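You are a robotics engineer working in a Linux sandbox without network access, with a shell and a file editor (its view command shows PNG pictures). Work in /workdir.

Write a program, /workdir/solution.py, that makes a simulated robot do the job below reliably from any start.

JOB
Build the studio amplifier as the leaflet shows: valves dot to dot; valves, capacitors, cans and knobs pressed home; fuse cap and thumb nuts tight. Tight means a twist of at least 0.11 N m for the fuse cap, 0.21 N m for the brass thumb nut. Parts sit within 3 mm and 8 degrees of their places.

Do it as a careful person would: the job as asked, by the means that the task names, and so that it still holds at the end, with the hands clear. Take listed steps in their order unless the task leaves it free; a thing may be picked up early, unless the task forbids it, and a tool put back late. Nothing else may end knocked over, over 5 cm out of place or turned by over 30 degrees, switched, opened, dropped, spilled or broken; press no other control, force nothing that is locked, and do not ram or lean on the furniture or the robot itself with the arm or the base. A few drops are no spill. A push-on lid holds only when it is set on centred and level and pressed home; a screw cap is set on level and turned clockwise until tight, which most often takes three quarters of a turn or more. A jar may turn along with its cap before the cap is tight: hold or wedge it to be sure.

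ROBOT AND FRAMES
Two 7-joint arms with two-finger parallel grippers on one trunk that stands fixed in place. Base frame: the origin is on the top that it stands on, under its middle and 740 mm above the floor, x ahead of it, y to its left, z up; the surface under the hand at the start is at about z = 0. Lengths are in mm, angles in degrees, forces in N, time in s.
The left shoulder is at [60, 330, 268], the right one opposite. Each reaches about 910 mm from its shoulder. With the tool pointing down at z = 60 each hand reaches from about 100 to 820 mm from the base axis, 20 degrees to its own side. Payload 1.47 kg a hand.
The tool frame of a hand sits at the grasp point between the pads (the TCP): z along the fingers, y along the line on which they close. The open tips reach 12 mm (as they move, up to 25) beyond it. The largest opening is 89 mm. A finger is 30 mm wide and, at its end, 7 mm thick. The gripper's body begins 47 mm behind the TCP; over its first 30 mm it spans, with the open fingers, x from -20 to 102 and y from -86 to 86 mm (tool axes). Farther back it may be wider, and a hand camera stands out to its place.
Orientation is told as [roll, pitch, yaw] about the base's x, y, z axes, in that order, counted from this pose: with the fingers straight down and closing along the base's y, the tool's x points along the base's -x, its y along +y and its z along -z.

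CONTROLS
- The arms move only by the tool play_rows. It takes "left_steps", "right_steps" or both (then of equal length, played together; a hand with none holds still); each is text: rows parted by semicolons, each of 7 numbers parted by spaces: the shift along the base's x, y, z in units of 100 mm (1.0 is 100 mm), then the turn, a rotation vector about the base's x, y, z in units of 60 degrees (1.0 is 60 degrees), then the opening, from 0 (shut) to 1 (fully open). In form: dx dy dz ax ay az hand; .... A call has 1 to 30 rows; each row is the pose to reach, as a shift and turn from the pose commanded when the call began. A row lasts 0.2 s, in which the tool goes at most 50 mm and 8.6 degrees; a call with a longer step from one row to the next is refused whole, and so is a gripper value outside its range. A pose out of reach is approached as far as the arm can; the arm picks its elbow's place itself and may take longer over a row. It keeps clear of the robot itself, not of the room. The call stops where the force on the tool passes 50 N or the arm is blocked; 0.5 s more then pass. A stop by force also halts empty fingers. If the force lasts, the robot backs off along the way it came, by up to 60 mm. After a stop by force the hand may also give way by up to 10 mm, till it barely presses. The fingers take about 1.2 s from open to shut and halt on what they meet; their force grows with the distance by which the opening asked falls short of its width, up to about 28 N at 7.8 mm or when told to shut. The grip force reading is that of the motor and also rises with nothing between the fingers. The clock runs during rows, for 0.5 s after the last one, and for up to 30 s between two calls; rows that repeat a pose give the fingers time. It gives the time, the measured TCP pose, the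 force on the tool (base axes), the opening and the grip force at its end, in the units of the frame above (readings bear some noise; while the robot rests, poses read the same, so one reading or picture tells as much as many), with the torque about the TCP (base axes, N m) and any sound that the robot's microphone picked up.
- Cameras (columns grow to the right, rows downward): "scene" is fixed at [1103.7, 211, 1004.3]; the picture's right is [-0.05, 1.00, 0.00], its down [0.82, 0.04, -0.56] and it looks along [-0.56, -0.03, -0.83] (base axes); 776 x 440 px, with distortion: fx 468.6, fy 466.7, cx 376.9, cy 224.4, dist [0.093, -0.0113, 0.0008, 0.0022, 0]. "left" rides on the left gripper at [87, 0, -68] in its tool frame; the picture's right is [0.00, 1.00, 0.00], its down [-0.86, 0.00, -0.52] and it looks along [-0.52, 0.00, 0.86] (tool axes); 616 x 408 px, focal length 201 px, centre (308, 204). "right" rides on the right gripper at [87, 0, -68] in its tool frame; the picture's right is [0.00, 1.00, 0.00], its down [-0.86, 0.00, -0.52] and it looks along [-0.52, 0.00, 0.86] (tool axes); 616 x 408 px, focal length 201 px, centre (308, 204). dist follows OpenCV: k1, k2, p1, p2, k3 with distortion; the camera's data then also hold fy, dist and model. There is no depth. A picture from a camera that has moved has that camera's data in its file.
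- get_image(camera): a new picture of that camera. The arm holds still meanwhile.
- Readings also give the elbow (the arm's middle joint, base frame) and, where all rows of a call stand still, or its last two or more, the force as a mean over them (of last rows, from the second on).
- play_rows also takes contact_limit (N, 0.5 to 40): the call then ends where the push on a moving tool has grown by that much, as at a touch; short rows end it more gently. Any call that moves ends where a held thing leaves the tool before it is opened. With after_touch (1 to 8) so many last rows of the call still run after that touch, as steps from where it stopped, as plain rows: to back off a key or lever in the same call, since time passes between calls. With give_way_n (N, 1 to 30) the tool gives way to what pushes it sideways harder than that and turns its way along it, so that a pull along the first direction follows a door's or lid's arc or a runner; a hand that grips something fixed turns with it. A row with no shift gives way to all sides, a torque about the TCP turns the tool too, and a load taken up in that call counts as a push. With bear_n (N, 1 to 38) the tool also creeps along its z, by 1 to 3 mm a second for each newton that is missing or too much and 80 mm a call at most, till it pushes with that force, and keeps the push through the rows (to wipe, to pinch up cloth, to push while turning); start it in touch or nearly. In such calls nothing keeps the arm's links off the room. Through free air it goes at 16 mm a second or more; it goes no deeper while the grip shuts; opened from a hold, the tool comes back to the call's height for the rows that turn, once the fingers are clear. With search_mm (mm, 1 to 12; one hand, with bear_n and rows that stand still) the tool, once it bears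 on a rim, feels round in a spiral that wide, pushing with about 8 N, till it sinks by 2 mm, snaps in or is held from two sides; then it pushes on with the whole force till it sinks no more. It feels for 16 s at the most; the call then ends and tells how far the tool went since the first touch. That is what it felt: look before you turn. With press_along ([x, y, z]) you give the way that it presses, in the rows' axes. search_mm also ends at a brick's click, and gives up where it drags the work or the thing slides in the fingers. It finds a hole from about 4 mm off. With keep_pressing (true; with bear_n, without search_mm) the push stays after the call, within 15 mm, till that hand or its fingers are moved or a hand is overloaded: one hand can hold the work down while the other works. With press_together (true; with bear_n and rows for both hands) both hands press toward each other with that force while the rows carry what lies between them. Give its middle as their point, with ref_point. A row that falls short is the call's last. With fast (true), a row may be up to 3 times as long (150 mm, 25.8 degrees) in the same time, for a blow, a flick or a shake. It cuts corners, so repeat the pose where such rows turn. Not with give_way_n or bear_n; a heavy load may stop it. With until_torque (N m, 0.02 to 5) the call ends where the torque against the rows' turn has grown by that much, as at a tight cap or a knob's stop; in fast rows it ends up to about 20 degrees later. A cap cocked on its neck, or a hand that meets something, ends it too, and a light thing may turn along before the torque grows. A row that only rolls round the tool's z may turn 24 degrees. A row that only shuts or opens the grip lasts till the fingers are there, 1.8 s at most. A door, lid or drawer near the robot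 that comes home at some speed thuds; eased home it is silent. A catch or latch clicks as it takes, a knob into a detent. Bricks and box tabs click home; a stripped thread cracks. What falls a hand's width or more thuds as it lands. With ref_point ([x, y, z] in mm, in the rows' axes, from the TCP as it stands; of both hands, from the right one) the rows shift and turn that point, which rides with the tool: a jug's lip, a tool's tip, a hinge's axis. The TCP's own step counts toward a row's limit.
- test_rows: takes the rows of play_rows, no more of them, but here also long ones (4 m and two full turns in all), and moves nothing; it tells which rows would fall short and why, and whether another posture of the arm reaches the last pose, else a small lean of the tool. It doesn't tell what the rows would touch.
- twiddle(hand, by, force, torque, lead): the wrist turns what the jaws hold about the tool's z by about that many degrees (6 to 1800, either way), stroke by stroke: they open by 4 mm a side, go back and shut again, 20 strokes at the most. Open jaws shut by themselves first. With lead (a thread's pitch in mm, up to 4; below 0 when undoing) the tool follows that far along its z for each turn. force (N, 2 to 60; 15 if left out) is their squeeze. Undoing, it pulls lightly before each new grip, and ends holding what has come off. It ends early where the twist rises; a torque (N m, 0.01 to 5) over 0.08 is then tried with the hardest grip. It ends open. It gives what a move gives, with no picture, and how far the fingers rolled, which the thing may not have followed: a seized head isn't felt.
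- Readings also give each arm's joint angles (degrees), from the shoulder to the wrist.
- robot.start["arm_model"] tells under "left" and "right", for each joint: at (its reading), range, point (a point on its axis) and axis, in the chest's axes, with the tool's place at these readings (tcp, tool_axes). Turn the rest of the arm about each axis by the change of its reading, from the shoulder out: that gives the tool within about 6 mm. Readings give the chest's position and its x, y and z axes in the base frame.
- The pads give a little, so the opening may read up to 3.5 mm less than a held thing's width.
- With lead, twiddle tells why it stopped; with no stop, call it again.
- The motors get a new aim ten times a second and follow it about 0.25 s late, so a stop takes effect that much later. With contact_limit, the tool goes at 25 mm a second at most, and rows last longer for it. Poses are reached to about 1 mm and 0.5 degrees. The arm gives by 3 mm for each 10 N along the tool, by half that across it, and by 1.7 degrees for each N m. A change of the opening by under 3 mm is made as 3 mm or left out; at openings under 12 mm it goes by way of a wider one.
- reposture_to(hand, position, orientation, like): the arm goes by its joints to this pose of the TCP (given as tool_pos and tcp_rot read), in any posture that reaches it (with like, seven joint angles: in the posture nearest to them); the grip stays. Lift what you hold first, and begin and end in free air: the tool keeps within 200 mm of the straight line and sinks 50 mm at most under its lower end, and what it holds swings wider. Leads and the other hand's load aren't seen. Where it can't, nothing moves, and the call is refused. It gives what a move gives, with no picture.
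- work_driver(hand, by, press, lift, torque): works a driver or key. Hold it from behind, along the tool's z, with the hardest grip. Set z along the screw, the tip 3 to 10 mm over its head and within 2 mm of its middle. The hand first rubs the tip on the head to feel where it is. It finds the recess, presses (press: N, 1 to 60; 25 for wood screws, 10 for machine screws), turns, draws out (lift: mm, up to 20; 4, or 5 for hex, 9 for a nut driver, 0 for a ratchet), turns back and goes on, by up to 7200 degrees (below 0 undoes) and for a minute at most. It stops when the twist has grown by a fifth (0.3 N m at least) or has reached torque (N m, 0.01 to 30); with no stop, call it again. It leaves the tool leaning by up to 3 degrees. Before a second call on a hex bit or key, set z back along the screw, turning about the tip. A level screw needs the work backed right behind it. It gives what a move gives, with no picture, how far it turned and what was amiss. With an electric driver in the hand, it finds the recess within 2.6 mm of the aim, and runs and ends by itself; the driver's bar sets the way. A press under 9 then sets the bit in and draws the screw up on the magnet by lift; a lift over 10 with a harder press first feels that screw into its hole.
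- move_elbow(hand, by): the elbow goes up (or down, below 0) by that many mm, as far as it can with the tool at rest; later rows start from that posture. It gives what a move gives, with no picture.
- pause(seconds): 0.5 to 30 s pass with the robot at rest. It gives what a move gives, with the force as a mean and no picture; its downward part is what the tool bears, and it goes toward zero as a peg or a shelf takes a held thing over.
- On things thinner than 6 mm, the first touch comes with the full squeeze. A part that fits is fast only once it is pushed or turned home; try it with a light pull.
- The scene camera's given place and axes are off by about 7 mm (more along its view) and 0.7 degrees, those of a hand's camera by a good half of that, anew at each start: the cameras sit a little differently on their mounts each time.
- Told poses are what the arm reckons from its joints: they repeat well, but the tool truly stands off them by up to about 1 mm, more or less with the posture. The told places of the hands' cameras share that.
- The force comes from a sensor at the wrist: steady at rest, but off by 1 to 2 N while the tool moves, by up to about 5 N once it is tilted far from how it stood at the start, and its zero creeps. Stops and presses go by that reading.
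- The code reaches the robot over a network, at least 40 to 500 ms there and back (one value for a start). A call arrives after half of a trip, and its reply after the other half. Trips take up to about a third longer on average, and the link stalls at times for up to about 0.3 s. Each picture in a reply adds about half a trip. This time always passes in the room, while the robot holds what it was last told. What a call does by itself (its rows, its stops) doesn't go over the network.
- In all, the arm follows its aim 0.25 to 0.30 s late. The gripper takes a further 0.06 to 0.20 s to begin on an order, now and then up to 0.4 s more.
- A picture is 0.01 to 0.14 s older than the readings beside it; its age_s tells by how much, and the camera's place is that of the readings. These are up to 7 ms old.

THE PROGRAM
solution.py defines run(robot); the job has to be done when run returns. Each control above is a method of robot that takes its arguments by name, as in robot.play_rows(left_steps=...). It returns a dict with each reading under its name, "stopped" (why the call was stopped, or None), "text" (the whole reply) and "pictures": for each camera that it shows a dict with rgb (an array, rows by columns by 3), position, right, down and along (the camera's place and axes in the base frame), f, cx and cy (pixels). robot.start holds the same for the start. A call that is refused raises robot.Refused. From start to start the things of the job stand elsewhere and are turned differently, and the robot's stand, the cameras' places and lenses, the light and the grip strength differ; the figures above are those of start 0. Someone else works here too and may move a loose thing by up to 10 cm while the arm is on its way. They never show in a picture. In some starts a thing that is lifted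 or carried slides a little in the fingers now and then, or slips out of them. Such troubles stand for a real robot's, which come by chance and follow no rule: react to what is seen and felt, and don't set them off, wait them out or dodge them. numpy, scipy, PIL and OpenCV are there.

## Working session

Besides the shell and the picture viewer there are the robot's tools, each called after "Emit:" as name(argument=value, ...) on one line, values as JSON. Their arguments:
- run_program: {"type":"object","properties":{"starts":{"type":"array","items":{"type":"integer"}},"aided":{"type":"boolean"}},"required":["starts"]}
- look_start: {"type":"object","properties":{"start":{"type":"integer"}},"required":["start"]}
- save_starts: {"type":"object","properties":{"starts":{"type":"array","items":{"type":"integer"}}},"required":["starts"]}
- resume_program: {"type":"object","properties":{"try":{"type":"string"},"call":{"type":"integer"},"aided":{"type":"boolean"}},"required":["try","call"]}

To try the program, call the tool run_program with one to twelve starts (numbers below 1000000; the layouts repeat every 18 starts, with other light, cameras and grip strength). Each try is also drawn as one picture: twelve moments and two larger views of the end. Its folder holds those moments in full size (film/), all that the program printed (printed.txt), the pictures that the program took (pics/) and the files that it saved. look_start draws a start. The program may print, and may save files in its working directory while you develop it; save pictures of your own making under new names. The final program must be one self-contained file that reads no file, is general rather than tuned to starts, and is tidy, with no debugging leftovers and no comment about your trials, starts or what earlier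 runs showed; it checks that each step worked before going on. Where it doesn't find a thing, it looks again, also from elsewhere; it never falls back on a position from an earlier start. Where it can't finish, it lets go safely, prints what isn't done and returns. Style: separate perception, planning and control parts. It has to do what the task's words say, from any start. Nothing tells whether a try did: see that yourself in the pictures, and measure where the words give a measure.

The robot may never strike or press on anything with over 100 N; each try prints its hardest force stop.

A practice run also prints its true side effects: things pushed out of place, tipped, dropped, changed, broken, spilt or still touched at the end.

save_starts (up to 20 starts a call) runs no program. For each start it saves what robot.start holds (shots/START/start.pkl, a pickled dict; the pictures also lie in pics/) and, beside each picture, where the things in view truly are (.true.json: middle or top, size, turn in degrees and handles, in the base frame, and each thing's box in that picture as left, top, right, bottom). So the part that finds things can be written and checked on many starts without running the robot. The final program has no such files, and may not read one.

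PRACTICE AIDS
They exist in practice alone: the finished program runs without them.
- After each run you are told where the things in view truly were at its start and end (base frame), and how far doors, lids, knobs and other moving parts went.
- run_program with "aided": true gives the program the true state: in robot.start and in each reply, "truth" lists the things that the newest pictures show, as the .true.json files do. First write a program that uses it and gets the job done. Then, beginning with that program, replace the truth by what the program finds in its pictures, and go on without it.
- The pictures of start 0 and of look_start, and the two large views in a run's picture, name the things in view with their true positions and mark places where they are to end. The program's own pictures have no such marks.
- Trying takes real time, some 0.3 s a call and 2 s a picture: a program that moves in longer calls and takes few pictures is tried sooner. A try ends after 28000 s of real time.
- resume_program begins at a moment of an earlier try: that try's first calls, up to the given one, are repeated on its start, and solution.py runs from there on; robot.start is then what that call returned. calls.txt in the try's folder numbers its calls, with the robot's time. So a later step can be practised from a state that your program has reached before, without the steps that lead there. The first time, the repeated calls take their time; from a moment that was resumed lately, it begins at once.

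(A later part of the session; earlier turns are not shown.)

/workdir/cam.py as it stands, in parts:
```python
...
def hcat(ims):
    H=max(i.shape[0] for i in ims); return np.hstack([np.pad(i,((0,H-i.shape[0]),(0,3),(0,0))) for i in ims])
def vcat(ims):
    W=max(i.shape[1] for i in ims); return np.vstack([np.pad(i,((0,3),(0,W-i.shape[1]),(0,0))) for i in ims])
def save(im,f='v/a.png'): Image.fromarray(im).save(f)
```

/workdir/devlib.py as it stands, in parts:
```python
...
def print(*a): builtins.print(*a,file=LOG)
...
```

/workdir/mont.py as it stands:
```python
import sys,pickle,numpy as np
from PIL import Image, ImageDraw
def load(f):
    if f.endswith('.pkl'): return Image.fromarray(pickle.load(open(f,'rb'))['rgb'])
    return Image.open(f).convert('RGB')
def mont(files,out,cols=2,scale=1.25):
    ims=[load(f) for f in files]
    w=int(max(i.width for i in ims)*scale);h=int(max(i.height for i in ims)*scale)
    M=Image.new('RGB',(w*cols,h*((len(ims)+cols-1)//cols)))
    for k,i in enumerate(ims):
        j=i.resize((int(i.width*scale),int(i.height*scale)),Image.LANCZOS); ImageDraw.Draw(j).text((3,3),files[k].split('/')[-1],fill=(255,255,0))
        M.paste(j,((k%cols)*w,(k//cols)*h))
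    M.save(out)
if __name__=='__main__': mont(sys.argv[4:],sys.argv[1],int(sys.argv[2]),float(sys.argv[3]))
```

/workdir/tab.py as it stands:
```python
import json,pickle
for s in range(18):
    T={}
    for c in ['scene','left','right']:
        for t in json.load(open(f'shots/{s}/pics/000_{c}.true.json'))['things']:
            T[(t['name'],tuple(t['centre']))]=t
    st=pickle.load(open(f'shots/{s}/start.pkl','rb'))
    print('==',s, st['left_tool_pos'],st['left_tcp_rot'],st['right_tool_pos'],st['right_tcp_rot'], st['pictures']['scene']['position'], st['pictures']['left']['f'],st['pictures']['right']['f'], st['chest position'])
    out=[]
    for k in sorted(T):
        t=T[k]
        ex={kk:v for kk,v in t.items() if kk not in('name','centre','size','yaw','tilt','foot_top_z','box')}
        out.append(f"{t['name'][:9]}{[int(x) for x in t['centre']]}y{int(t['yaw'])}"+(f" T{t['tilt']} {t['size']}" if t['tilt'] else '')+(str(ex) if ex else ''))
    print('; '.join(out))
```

View /workdir/start0/pics/000_scene.png

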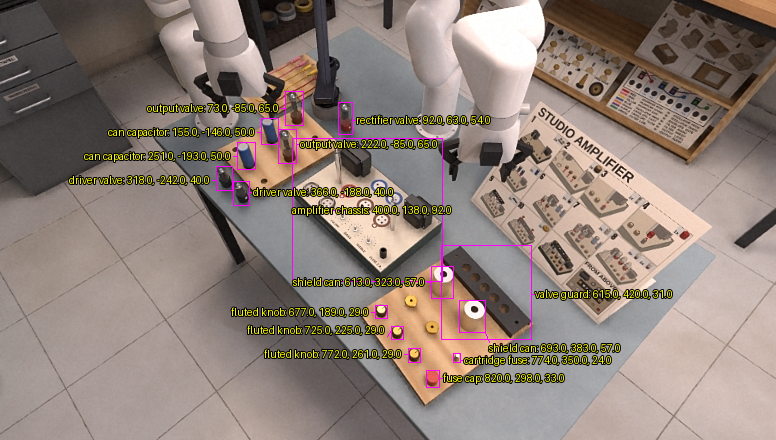

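```bash
cd /workdir && python tab.py | sed 's/amplifier\[400, 138, 92\]y45; //' | cut -c1-900; ls runs/004_start0 runs/006_start0 runs/006_start4 runs/005_start0| tr '\n' ' '
```

```text
== 0 [488.5, 374.6, 291.6] [0.0, 0.0, 0.0] [380.0, -94.9, 339.5] [0.0, 0.0, 0.0] [1103.7  211.  1004.3] 200.9 200.9 [-0.1, -0.2, 268.0]
can capac[155, -146, 50]y42; can capac[251, -193, 50]y42; cartridge[774, 350, 24]y37; driver va[318, -242, 40]y-63; driver va[366, -188, 40]y150; fluted kn[677, 189, 29]y37; fluted kn[725, 225, 29]y37; fluted kn[772, 261, 29]y37; fuse cap[820, 298, 33]y37; output va[73, -85, 65]y42; output va[222, -85, 65]y42; rectifier[92, 63, 54]y133; shield ca[613, 323, 57]y37; shield ca[693, 383, 57]y37; valve gua[615, 420, 31]y37
== 1 [383.4, 258.7, 285.7] [0.0, 0.0, -0.1] [388.3, -54.0, 281.9] [0.0, -0.1, 0.0] [1141.   -94.1  878.9] 200.9 200.9 [0.0, 0.0, 268.0]
amplifier[414, 121, 92]y51; can capac[175, -146, 50]y44; can capac[409, -207, 16]y-133 T91 [33.0, 33.0, 85.0]; cartridge[784, 372, 24]y37; driver va[279, -269, 40]y30; driver va[327, -232, 40]y72; fluted kn[686, 211, 29]y37; fluted kn[734, 247, 29]y37; fluted kn[782, 283, 29]y37; fuse cap[830, 319, 33]y37; output va[90, -89, 65]y44; output va[239, -83, 65]y44; rectifier[156, 132, 54]y-87; shield ca[623, 345, 57]y37; shield ca[703, 405, 57]y37; valve gua[624, 442, 31]y37
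== 2 [413.5, 289.7, 305.1] [0.0, 0.0, 0.0] [384.5, -73.5, 359.5] [0.1, -0.1, 0.1] [  479.3 -1012.    877.4] 200.9 200.9 [-0.1, -0.0, 268.0]
can capac[180, -145, 50]y45; can capac[279, -187, 50]y45; cartridge[809, 255, 19]y51; driver va[287, -261, 40]y143; driver va[332, -217, 40]y90; fluted kn[656, 226, 29]y38; fluted kn[703, 263, 29]y38; fluted kn[750, 300, 29]y38; fuse cap[798, 336, 33]y38; output va[95, -88, 65]y45; output va[244, -81, 65]y45; rectifier[130, 77, 54]y-34; shield ca[590, 359, 57]y38; shield ca[669, 420, 57]y38; valve gua[591, 456, 31]y38
== 3 [353.4, 298.7, 370.9] [0.0, 0.0, 0.0] [382.9, -83.1, 333.8] [0.0, -0.1, 0.0] [1281.8  411.9  717.9] 200.9 200.9 [-0.1, -0.1, 268.0]
can capac[177, -139, 50]y44; can capac[322, -278, 16]y-134 T91 [33.0, 33.0, 85.0]; cartridge[730, 402, 24]y54; driver va[349, -204, 40]y14; driver va[398, -79, 14]y-52 T92 [29.0, 29.0, 80.0]; fluted kn[683, 219, 29]y54; fluted kn[718, 268, 29]y54; fluted kn[754, 316, 29]y54; fuse cap[789, 365, 33]y54; output va[94, -80, 65]y44; output va[242, -76, 65]y44; rectifier[114, 91, 54]y116; shield ca[583, 329, 57]y54; shield ca[642, 410, 57]y54; valve gua[557, 423, 31]y54
== 4 [445.3, 389.7, 306.9] [0.0, 0.0, 0.0] [382.1, -87.2, 376.6] [0.1, 0.0, -0.2] [1164.     7.7  779.9] 200.9 200.9 [0.0, -0.2, 268.1]
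can capac[166, -159, 50]y45; can capac[370, -178, 16]y134 T90 [33.0, 33.0, 85.0]; cartridge[708, 161, 19]y56; driver va[326, -76, 40]y-146; driver va[443, -92, 14]y-33 T92 [29.0, 29.0, 80.0]; fluted kn[650, 207, 29]y47; fluted kn[691, 251, 29]y47; fluted kn[732, 295, 29]y47; fuse cap[773, 339, 33]y47; output va[81, -103, 65]y45; output va[230, -96, 65]y45; rectifier[90, 69, 18]y47 T90 [36.0, 36.0, 107.0]; shield ca[565, 327, 57]y47; shield ca[633, 401, 57]y47; valve gua[549, 424, 31]y47
== 5 [336.7, 317.6, 375.4] [0.0, -0.1, -0.1] [462.2, -32.1, 334.2] [0.1, -0.1, -0.1] [1271.1  140.7  718.1] 200.9 200.9 [0.0, 0.1, 267.9]
can capac[164, -132, 50]y41; can capac[310, -249, 16]y-49 T90 [33.0, 33.0, 85.0]; cartridge[735, 396, 24]y43; driver va[316, -133, 46]y41; driver va[372, -182, 40]y51; fluted kn[655, 225, 29]y43; fluted kn[699, 266, 29]y43; fluted kn[743, 307, 29]y43; fuse cap[787, 348, 33]y43; output va[84, -70, 65]y41; output va[232, -73, 65]y41; rectifier[100, 80, 54]y77; shield ca[578, 352, 57]y43; shield ca[651, 420, 57]y43; valve gua[569, 449, 31]y43
== 6 [276.5, 667.0, 365.1] [-0.1, 0.0, 0.0] [380.1, -92.5, 343.4] [-0.1, 0.0, 0.0] [1192.8  210.2  825.4] 200.9 200.9 [0.1, -0.0, 268.0]
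can capac[172, -133, 50]y45; can capac[271, -175, 50]y45; cartridge[771, 371, 24]y31; driver va[293, -300, 14]y-133 T92 [29.0, 29.0, 80.0]; driver va[334, -223, 40]y-141; fluted kn[656, 222, 29]y31; fluted kn[708, 253, 29]y31; fluted kn[760, 283, 29]y31; fuse cap[811, 314, 33]y31; output va[87, -77, 65]y45; output va[235, -69, 65]y45; rectifier[169, 140, 54]y-173; shield ca[608, 362, 57]y31; shield ca[694, 413, 57]y31; valve gua[621, 459, 31]y31
== 7 [274.8, 667.1, 330.1] [-0.1, 0.0, -0.1] [386.5, -62.4, 305.5] [0.0, 0.0, 0.0] [1157.4  513.1  794.1] 200.9 200.9 [0.1, -0.0, 268.0]
can capac[182, -139, 50]y42; can capac[303, -299, 16]y-138 T91 [33.0, 33.0, 85.0]; cartridge[763, 399, 24]y40; driver va[223, -237, 46]y42; driver va[334, -136, 46]y42; fluted kn[675, 233, 29]y40; fluted kn[721, 271, 29]y40; fluted kn[766, 310, 29]y40; fuse cap[812, 349, 33]y40; output va[100, -78, 65]y42; output va[249, -79, 65]y42; rectifier[126, 94, 54]y-35; shield ca[604, 362, 57]y40; shield ca[680, 427, 57]y40; valve gua[600, 460, 31]y40
== 8 [347.5, 304.8, 371.7] [0.0, 0.0, -0.1] [462.0, -26.3, 291.5] [0.0, 0.0, 0.0] [1228.7  269.4  799.4] 200.9 200.9 [0.1, 0.0, 268.1]
can capac[180, -145, 50]y45; can capac[279, -187, 50]y45; cartridge[809, 273, 19]y89; driver va[226, -240, 46]y45; driver va[308, -251, 40]y23; fluted kn[720, 224, 29]y57; fluted kn[753, 274, 29]y57; fluted kn[786, 324, 29]y57; fuse cap[819, 375, 33]y57; output va[95, -88, 65]y45; output va[244, -81, 65]y45; rectifier[120, 25, 54]y-133; shield ca[615, 328, 57]y57; shield ca[670, 412, 57]y57; valve gua[583, 421, 31]y57
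== 9 [278.6, 665.5, 377.0] [-0.1, -0.1, 0.0] [387.3, -59.2, 335.4] [0.0, 0.0, 0.0] [ 548.8 -779.1 1163.4] 200.9 200.9 [-0.2, -0.1, 268.1]
can capac[175, -131, 50]y42; can capac[300, -266, 16]y115 T90 [33.0, 33.0, 85.0]; cartridge[779, 384, 24]y44; driver va[347, -202, 40]y-14; driver va[387, -153, 40]y-135; fluted kn[701, 212, 29]y44; fluted kn[744, 254, 29]y44; fluted kn[788, 295, 29]y44; fuse cap[831, 337, 33]y44; output va[93, -71, 65]y42; output va[242, -71, 65]y42; rectifier[151, 104, 54]y70; shield ca[622, 338, 57]y44; shield ca[695, 407, 57]y44; valve gua[613, 435, 31]y44
== 10 [366.5, 283.2, 340.9] [0.0, 0.0, 0.0] [453.4, -93.0, 277.8] [0.0, 0.0, 0.0] [1331.9  175.9  758.1] 200.9 200.9 [-0.1, -0.0, 268.0]
can capac[168, -153, 50]y47; can capac[268, -11, 37]y-68 T34 [33.0, 33.0, 85.0]; cartridge[755, 369, 24]y33; driver va[330, -231, 40]y142; driver va[358, -190, 40]y49; fluted kn[645, 216, 29]y33; fluted kn[696, 248, 29]y33; fluted kn[747, 280, 29]y33; fuse cap[797, 313, 33]y33; output va[81, -99, 65]y47; output va[230, -88, 65]y47; rectifier[121, 87, 54]y-113; shield ca[593, 354, 57]y33; shield ca[677, 408, 57]y33; valve gua[602, 451, 31]y33
== 11 [319.9, 225.4, 378.7] [0.0, -0.1, 0.0] [541.7, -85.6, 278.0] [0.0, -0.1, -0.1] [1213.8  559.4 1198.2] 200.9 200.9 [0.2, 0.1, 267.7]
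can capac[180, -145, 50]y45; can capac[279, -187, 50]y45; cartridge[746, 358, 24]y41; driver va[226, -240, 46]y45; driver va[332, -134, 46]y45; fluted kn[659, 190, 29]y41; fluted kn[705, 230, 29]y41; fluted kn[750, 269, 29]y41; fuse cap[795, 308, 33]y41; output va[244, -81, 65]y45; output va[358, -202, 59]y-146; rectifier[123, 81, 54]y-143; shield ca[587, 320, 57]y41; shield ca[663, 385, 57]y41; valve gua[582, 417, 31]y41
== 12 [367.9, 280.9, 328.7] [0.0, 0.1, -0.1] [384.6, -75.1, 373.4] [0.0, 0.0, 0.0] [ 788.9 -858.7 1120.7] 200.9 200.9 [-0.0, -0.1, 268.0]
can capac[179, -142, 50]y43; can capac[276, -189, 50]y43; cartridge[792, 366, 24]y44; driver va[221, -240, 46]y43; driver va[372, -236, 14]y-132 T93 [29.0, 29.0, 80.0]; fluted kn[715, 194, 29]y44; fluted kn[758, 236, 29]y44; fluted kn[801, 278, 29]y44; fuse cap[844, 320, 33]y44; output va[96, -83, 65]y43; output va[245, -81, 65]y43; rectifier[82, 66, 18]y45 T90 [36.0, 36.0, 107.0]; shield ca[636, 318, 57]y44; shield ca[707, 388, 57]y44; valve gua[625, 415, 31]y44
== 13 [454.5, 338.1, 334.5] [0.0, 0.0, 0.0] [385.3, -68.8, 341.4] [0.0, 0.1, 0.0] [1254.2  135.8 1224. ] 200.9 200.9 [-0.1, 0.1, 268.1]
can capac[173, -147, 50]y47; can capac[374, -183, 16]y-53 T90 [33.0, 33.0, 85.0]; cartridge[751, 195, 19]y-171; driver va[222, -241, 46]y47; driver va[267, -282, 40]y171; fluted kn[671, 250, 29]y47; fluted kn[712, 294, 29]y47; fluted kn[753, 338, 29]y47; fuse cap[794, 382, 33]y47; output va[86, -94, 65]y47; output va[234, -81, 65]y47; rectifier[216, 54, 51]y137 T27 [36.0, 36.0, 107.0]; shield ca[585, 371, 57]y47; shield ca[654, 444, 57]y47; valve gua[570, 467, 31]y47
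== 14 [446.4, 293.4, 286.6] [0.0, -0.1, 0.0] [386.1, -66.2, 284.8] [0.0, 0.0, -0.1] [1427.8  483.8 1098.3] 200.9 200.9 [0.1, 0.2, 268.0]
can capac[178, -144, 50]y46; can capac[278, -185, 50]y46; cartridge[741, 419, 24]y58; driver va[317, -235, 40]y16; driver va[372, -188, 40]y47; fluted kn[706, 234, 29]y58; fluted kn[739, 285, 29]y58; fluted kn[771, 335, 29]y58; fuse cap[803, 386, 33]y58; output va[92, -89, 65]y46; output va[241, -80, 65]y46; rectifier[91, 78, 54]y20; shield ca[600, 337, 57]y58; shield ca[653, 421, 57]y58; valve gua[567, 429, 31]y58
== 15 [352.5, 299.6, 330.5] [0.0, 0.1, 0.0] [506.5, -71.1, 353.3] [0.0, 0.0, 0.0] [1600.2  225.1 1004.8] 200.9 200.9 [0.2, 0.1, 267.9]
can capac[180, -145, 50]y45; can capac[279, -187, 50]y45; cartridge[761, 356, 24]y34; driver va[226, -240, 46]y45; driver va[332, -134, 46]y45; fluted kn[655, 200, 29]y34; fluted kn[704, 234, 29]y34; fluted kn[754, 267, 29]y34; fuse cap[804, 301, 33]y34; output va[244, -81, 65]y45; output va[339, -215, 59]y152; rectifier[147, 136, 54]y163; shield ca[598, 337, 57]y34; shield ca[681, 393, 57]y34; valve gua[605, 434, 31]y34
== 16 [421.3, 329.2, 277.9] [0.0, 0.0, 0.1] [389.0, -41.6, 319.9] [0.0, 0.0, 0.0] [1278.8  241.4  805.9] 200.9 200.9 [0.1, -0.1, 267.9]
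amplifier[433, 139, 92]y-35; can capac[180, -145, 50]y45; can capac[279, -187, 50]y45; cartridge[797, 365, 24]y32; driver va[347, -213, 40]y-61; driver va[420, -80, 14]y-52 T92 [29.0, 29.0, 80.0]; fluted kn[686, 213, 29]y32; fluted kn[737, 245, 29]y32; fluted kn[788, 277, 29]y32; fuse cap[839, 309, 33]y32; output va[95, -88, 65]y45; output va[244, -81, 65]y45; rectifier[140, 91, 54]y-40; shield ca[635, 352, 57]y32; shield ca[719, 405, 57]y32; valve gua[645, 449, 31]y32
== 17 [375.8, 345.8, 332.7] [0.0, 0.0, -0.1] [379.3, -95.3, 375.2] [0.1, 0.2, 0.0] [1230.   374.1  750. ] 200.9 200.9 [-0.0, 0.2, 268.0]
can capac[182, -125, 50]y42; can capac[314, -274, 16]y46 T90 [33.0, 33.0, 85.0]; cartridge[780, 380, 24]y34; driver va[223, -222, 46]y42; driver va[387, -161, 40]y171; fluted kn[674, 224, 29]y34; fluted kn[724, 258, 29]y34; fluted kn[773, 291, 29]y34; fuse cap[823, 325, 33]y34; output va[100, -64, 65]y42; output va[249, -64, 65]y42; rectifier[167, -3, 60]y42; shield ca[618, 361, 57]y34; shield ca[700, 417, 57]y34; valve gua[624, 458, 31]y34
runs/004_start0: calls.txt film film.png p_lc13.pkl p_lc14.pkl p_lc15.pkl p_lc16.pkl p_lc17.pkl p_rc0.pkl p_rc1.pkl p_rc2.pkl p_rc3.pkl p_rc4.pkl p_rc5.pkl p_rc6.pkl p_rc7.pkl p_rc8.pkl p_rf10.pkl p_rf11.pkl p_rf12.pkl p_rf9.pkl pics printed.txt solution.py  runs/005_start0: calls.txt film film.png log.txt p_k0a.pkl p_k0b.pkl p_k0c.pkl p_k0d.pkl p_k0e.pkl p_k0f.pkl p_k0g.pkl p_k0h.pkl p_k1a.pkl p_k1b.pkl p_k1c.pkl p_k1d.pkl p_k1e.pkl p_k1f.pkl p_k1g.pkl p_k1h.pkl pics printed.txt solution.py  runs/006_start0: calls.txt film film.png log.txt p_can-135done.pkl p_can-135grip.pkl p_can-135held.pkl p_can-135in.pkl p_can-135over.pkl p_can-135pre.pkl p_can-70done.pkl p_can-70grip.pkl p_can-70held.pkl p_can-70in.pkl p_can-70over.pkl p_can-70pre.pkl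 p_capdone.pkl p_capgrip.pkl p_capheld.pkl p_capin.pkl p_capover.pkl p_cappre.pkl p_fuse capgrip.pkl p_fuse capheld.pkl p_fuse cappre.pkl p_fusedone.pkl p_fusegrip.pkl p_fuseheld.pkl p_fusein.pkl p_fuseover.pkl p_fusepre.pkl p_guarddone.pkl p_guardgrip.pkl p_guardheld.pkl p_guardin.pkl p_guardover.pkl p_guardpre.pkl p_nuts.pkl pics printed.txt solution.py  runs/006_start4: calls.txt film film.png log.txt p_can0.pkl p_can1.pkl p_can2.pkl p_can3.pkl p_dri10.pkl p_dri11.pkl p_dri4.pkl p_dri5.pkl p_dri6.pkl p_dri7.pkl p_dri8.pkl p_dri9.pkl p_rec12.pkl p_rec13.pkl p_rec14.pkl p_rec15.pkl pics printed.txt solution.py 
```

```bash
cd /workdir && python - <<'E'
from PIL import Image, ImageDraw
for part in (0,1):
    M=Image.new('RGB',(3*640,3*420))
    for k in range(9):
        s=part*9+k
        import pickle
        im=Image.fromarray(pickle.load(open(f'shots/{s}/start.pkl','rb'))['pictures']['scene']['rgb']).crop((130,30,610,440)).resize((640*480//520,420*410//342),Image.LANCZOS)
        im=Image.fromarray(pickle.load(open(f'shots/{s}/start.pkl','rb'))['pictures']['scene']['rgb']).crop((90,45,690,440)).resize((640,420),Image.LANCZOS)
        ImageDraw.Draw(im).text((3,3),str(s),fill=(255,255,0))
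        M.paste(im,((k%3)*640,(k//3)*420))
    M.save(f'v/lay{part}.png')
E
```

```text
(no output)
```

View /workdir/v/lay0.png

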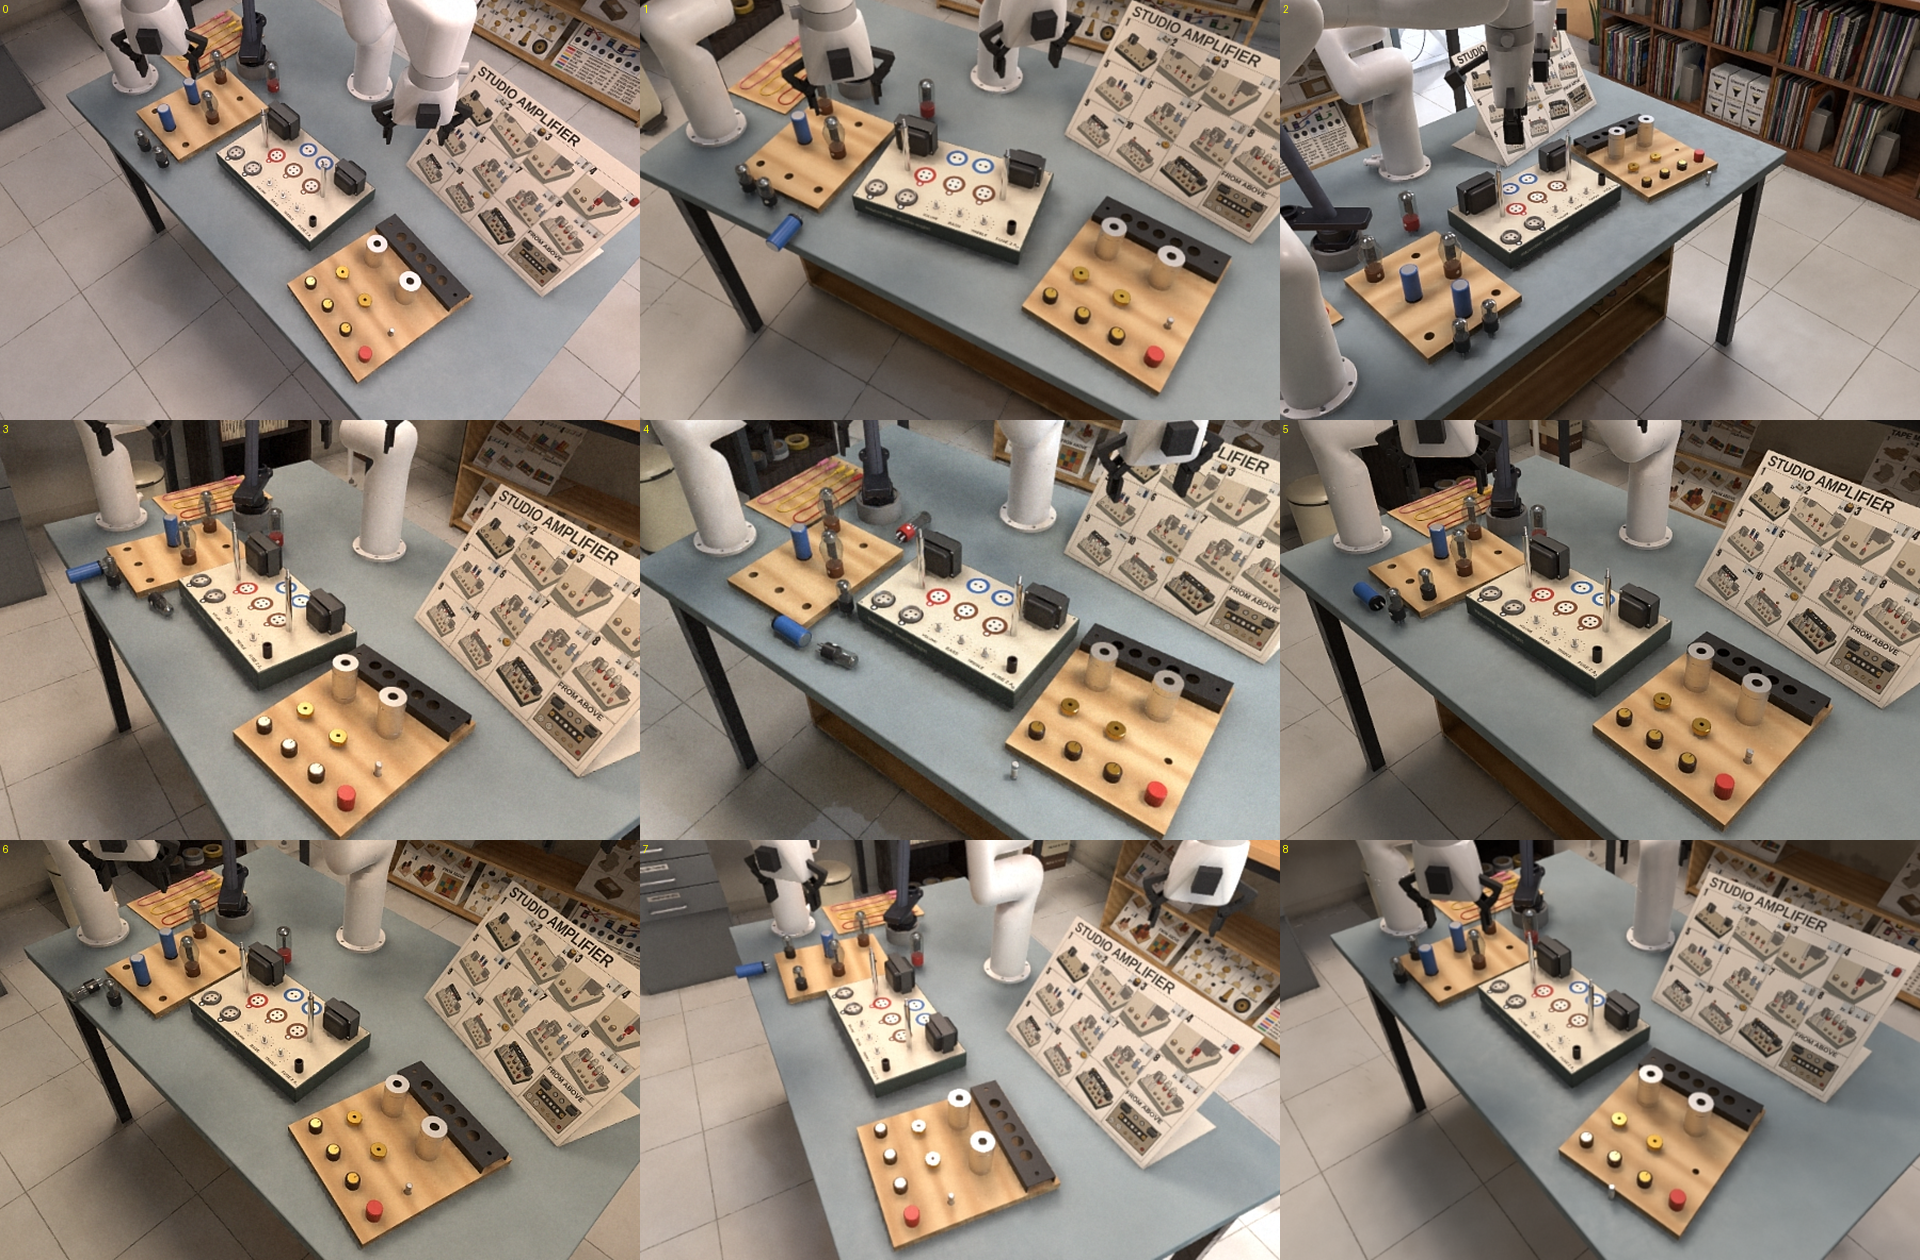

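View /workdir/v/lay1.png

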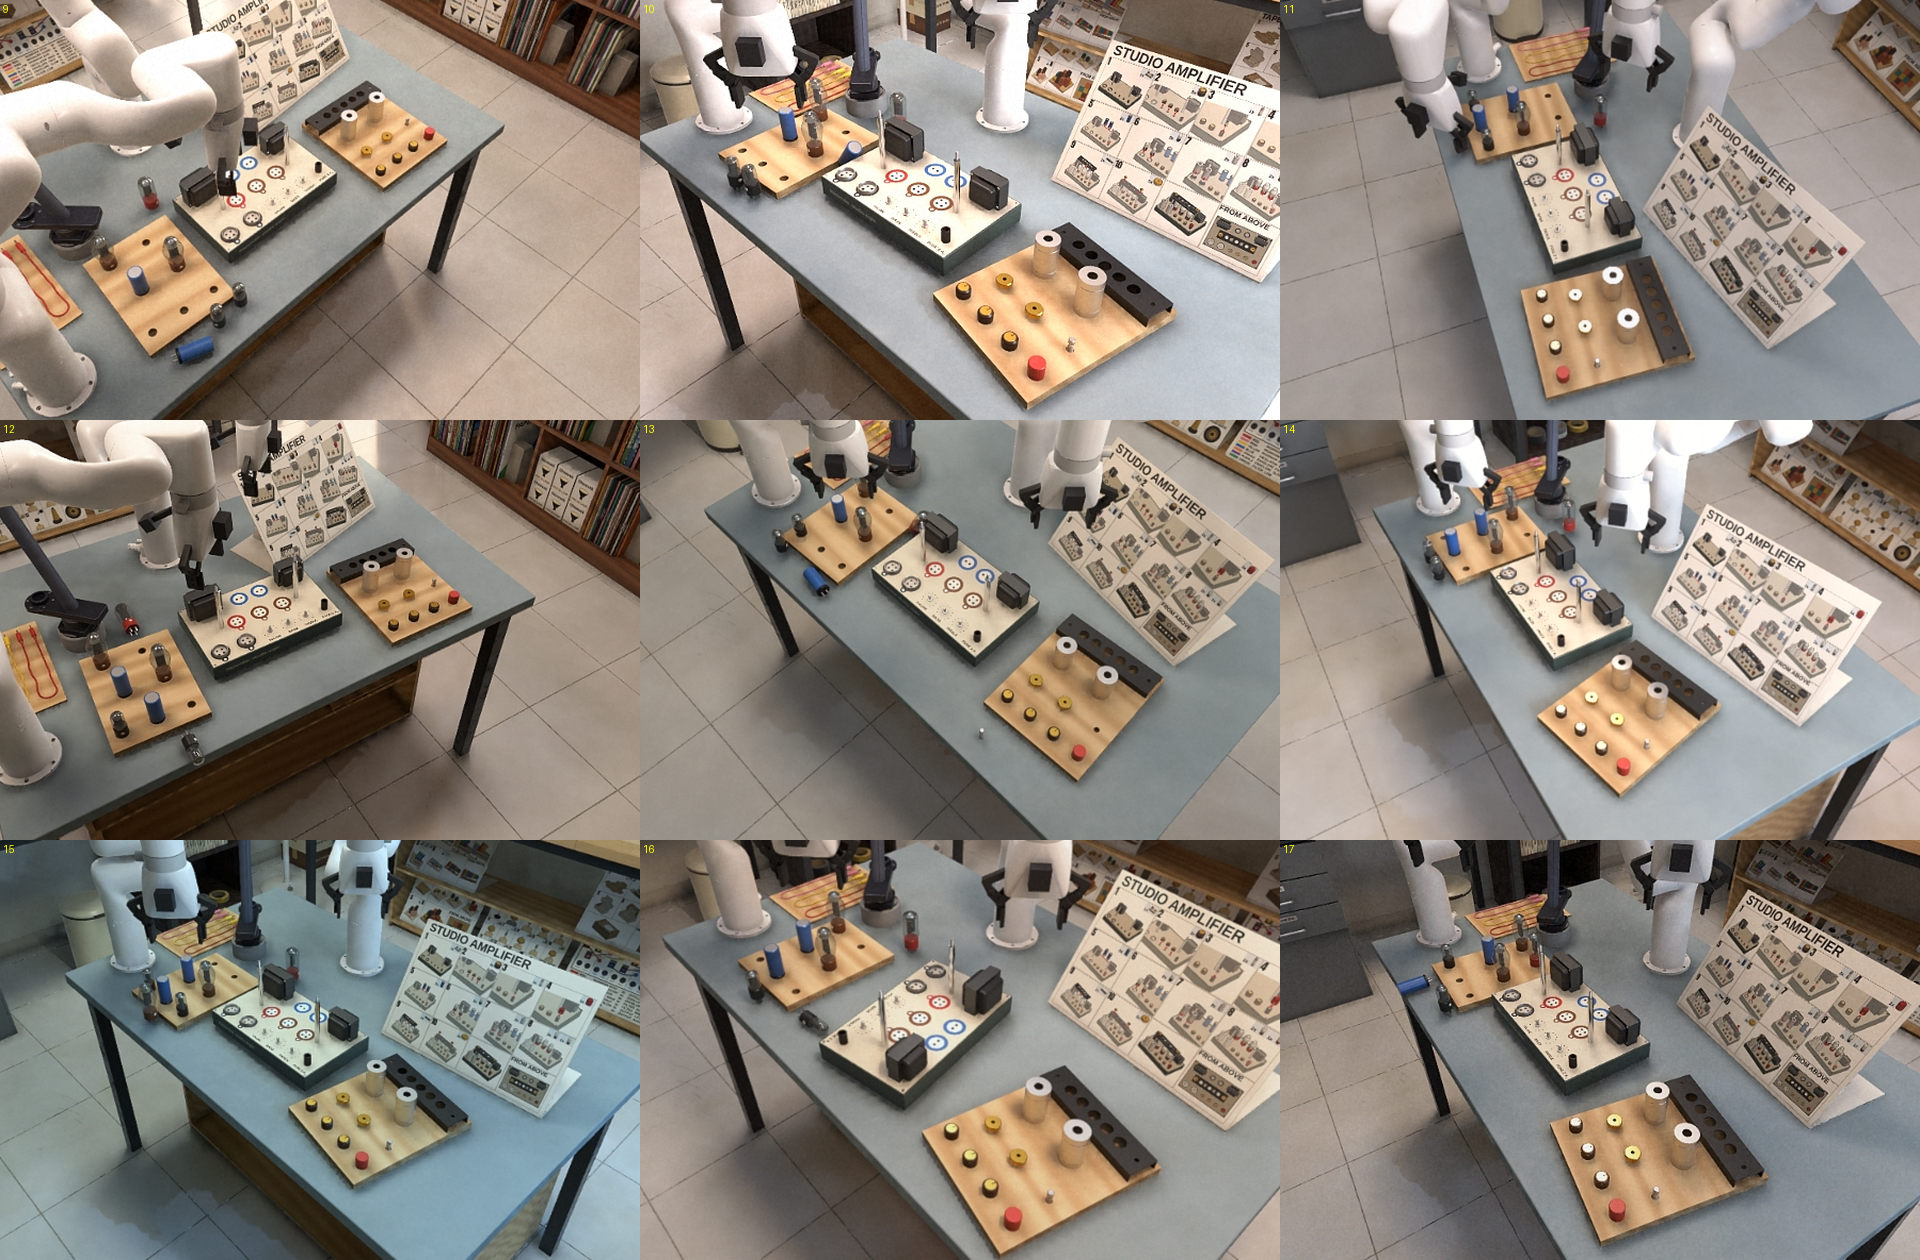

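```bash
cd /workdir && ls runs/006_start2 runs/007_start0 | tr '\n' ' '; python - <<'E'
import pickle
s=pickle.load(open('shots/0/start.pkl','rb'))
print(s['arm_model']['right']); print(s.keys()); print({k:(v if k!='rgb' else 0) for k,v in s['pictures']['right'].items()})
E
python mont.py v/a.png 3 1.0 runs/006_start4/p_can0.pkl runs/006_start4/p_can2.pkl runs/006_start4/p_dri5.pkl runs/006_start4/p_dri8.pkl runs/006_start4/p_rec12.pkl runs/006_start4/p_rec14.pkl runs/006_start0/p_nuts.pkl runs/006_start0/p_fusepre.pkl runs/006_start0/p_guarddone.pkl
```

```text
runs/006_start2: calls.txt film film.png log.txt p_capac0done.pkl p_capac0grip.pkl p_capac0held.pkl p_capac0in.pkl p_capac0over.pkl p_capac0pre.pkl p_capac1done.pkl p_capac1grip.pkl p_capac1held.pkl p_capac1in.pkl p_capac1over.pkl p_capac1pre.pkl p_driver0done.pkl p_driver0grip.pkl p_driver0held.pkl p_driver0in.pkl p_driver0over.pkl p_driver0pre.pkl p_driver1done.pkl p_driver1grip.pkl p_driver1held.pkl p_driver1in.pkl p_driver1over.pkl p_driver1pre.pkl p_out0done.pkl p_out0grip.pkl p_out0held.pkl p_out0in.pkl p_out0over.pkl p_out0pre.pkl p_out1done.pkl p_out1grip.pkl p_out1held.pkl p_out1in.pkl p_out1over.pkl p_out1pre.pkl p_rec2done.pkl p_rec2grip.pkl p_rec2held.pkl p_rec2in.pkl p_rec2over.pkl p_rec2pre.pkl pics printed.txt solution.py  runs/007_start0: calls.txt film film.png log.txt p_candone.pkl p_cangrip.pkl p_canheld.pkl p_canover.pkl p_canpre.pkl p_canside0.pkl p_canside1.pkl p_guarddone.pkl p_guardfar.pkl p_guardfar2.pkl p_guardgrip.pkl p_guardheld.pkl p_guardover.pkl p_guardpre.pkl p_knobdone.pkl p_knobfar.pkl p_knobgrip.pkl p_knobheld.pkl p_knobover.pkl p_knobpre.pkl p_knobside0.pkl p_knobside1.pkl p_nutdone.pkl p_nutgrip.pkl p_nutheld.pkl p_nutover.pkl p_nutpre.pkl p_nutside0.pkl p_nutside1.pkl pics printed.txt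 solution.py {'at': [48.23, -16.12, -10.15, 114.96, -2.83, 80.9, -141.07], 'range': [[-175.0, 175.0], [-116.0, 118.0], [-175.0, 175.0], [-3.0, 181.0], [-175.0, 175.0], [-95.0, 178.0], [-175.0, 175.0]], 'point': [[60.0, -330.0, 0.0], [60.0, -330.0, 0.0], [5.8, -390.7, 281.5], [45.8, -359.8, 295.9], [320.8, -142.7, 318.3], [320.8, -142.7, 318.3], [380.0, -94.9, 221.3]], 'axis': [[0.0, 0.0, 1.0], [-0.7459, 0.6661, 0.0], [-0.1849, -0.2071, 0.9607], [-0.6214, 0.782, 0.0489], [0.7683, 0.6204, -0.1577], [-0.6282, 0.7781, 0.0002], [0.0002, 0.0004, -1.0]], 'slides': [False, False, False, False, False, False, False], 'tcp': [380.0, -94.8, 71.5], 'tool_axes': [[-1.0, 0.0002, -0.0002], [0.0002, 1.0, 0.0004], [0.0002, 0.0004, -1.0]]}
dict_keys(['stopped', 'text', 'time_s', 'left_tool_pos', 'left_tcp_rot', 'left_contact_force', 'left_wrist_torque', 'left_width', 'left_finger_force', 'left_joint angles', 'left_elbow', 'right_tool_pos', 'right_tcp_rot', 'right_contact_force', 'right_wrist_torque', 'right_width', 'right_finger_force', 'right_joint angles', 'right_elbow', 'chest position', 'chest axes', 'pictures', 'arm_model'])
{'position': array([292.7, -94.8, 407.7]), 'right': array([6.0e-04, 1.0e+00, 1.2e-03]), 'down': array([ 0.8564, -0.0011,  0.5164]), 'along': array([ 5.164e-01,  8.000e-04, -8.564e-01]), 'f': 200.9, 'cx': 308.0, 'cy': 204.0, 'age_s': 0.024, 'rgb': 0}
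```

View /workdir/v/a.png

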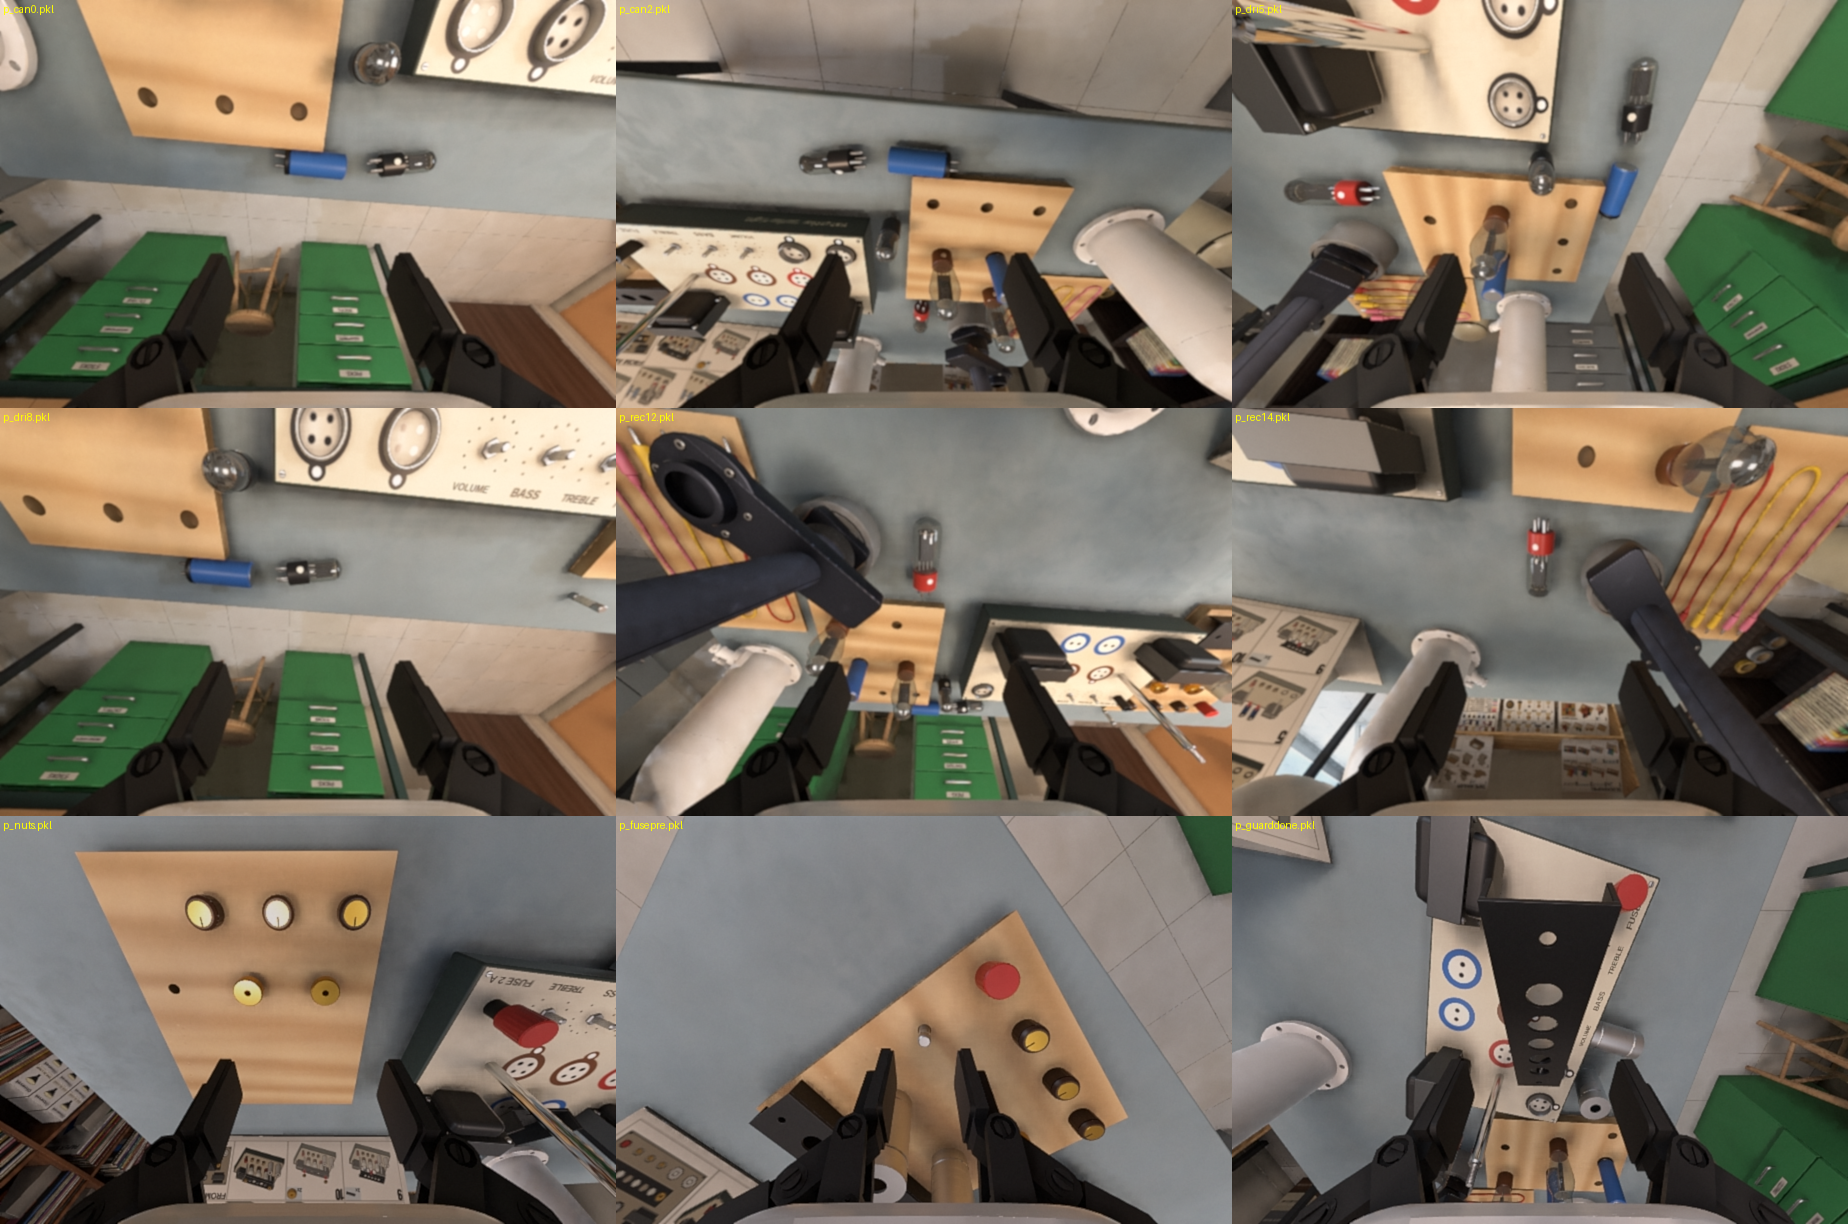

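```bash
cd /workdir && python - <<'E'
from cam import *
ims=[]
for n in ['capac0','driver0','out0','rec2']:
    row=[]
    for k in ['pre','grip','held','over','in']:
        p=pickle.load(open(f'runs/006_start2/p_{n}{k}.pkl','rb'))
        row.append(cv2.resize(p['rgb'][120:408,208:408],None,fx=1.7,fy=1.4,interpolation=cv2.INTER_CUBIC))
    ims.append(hcat(row))
save(vcat(ims))
E
```

```text
(no output)
```

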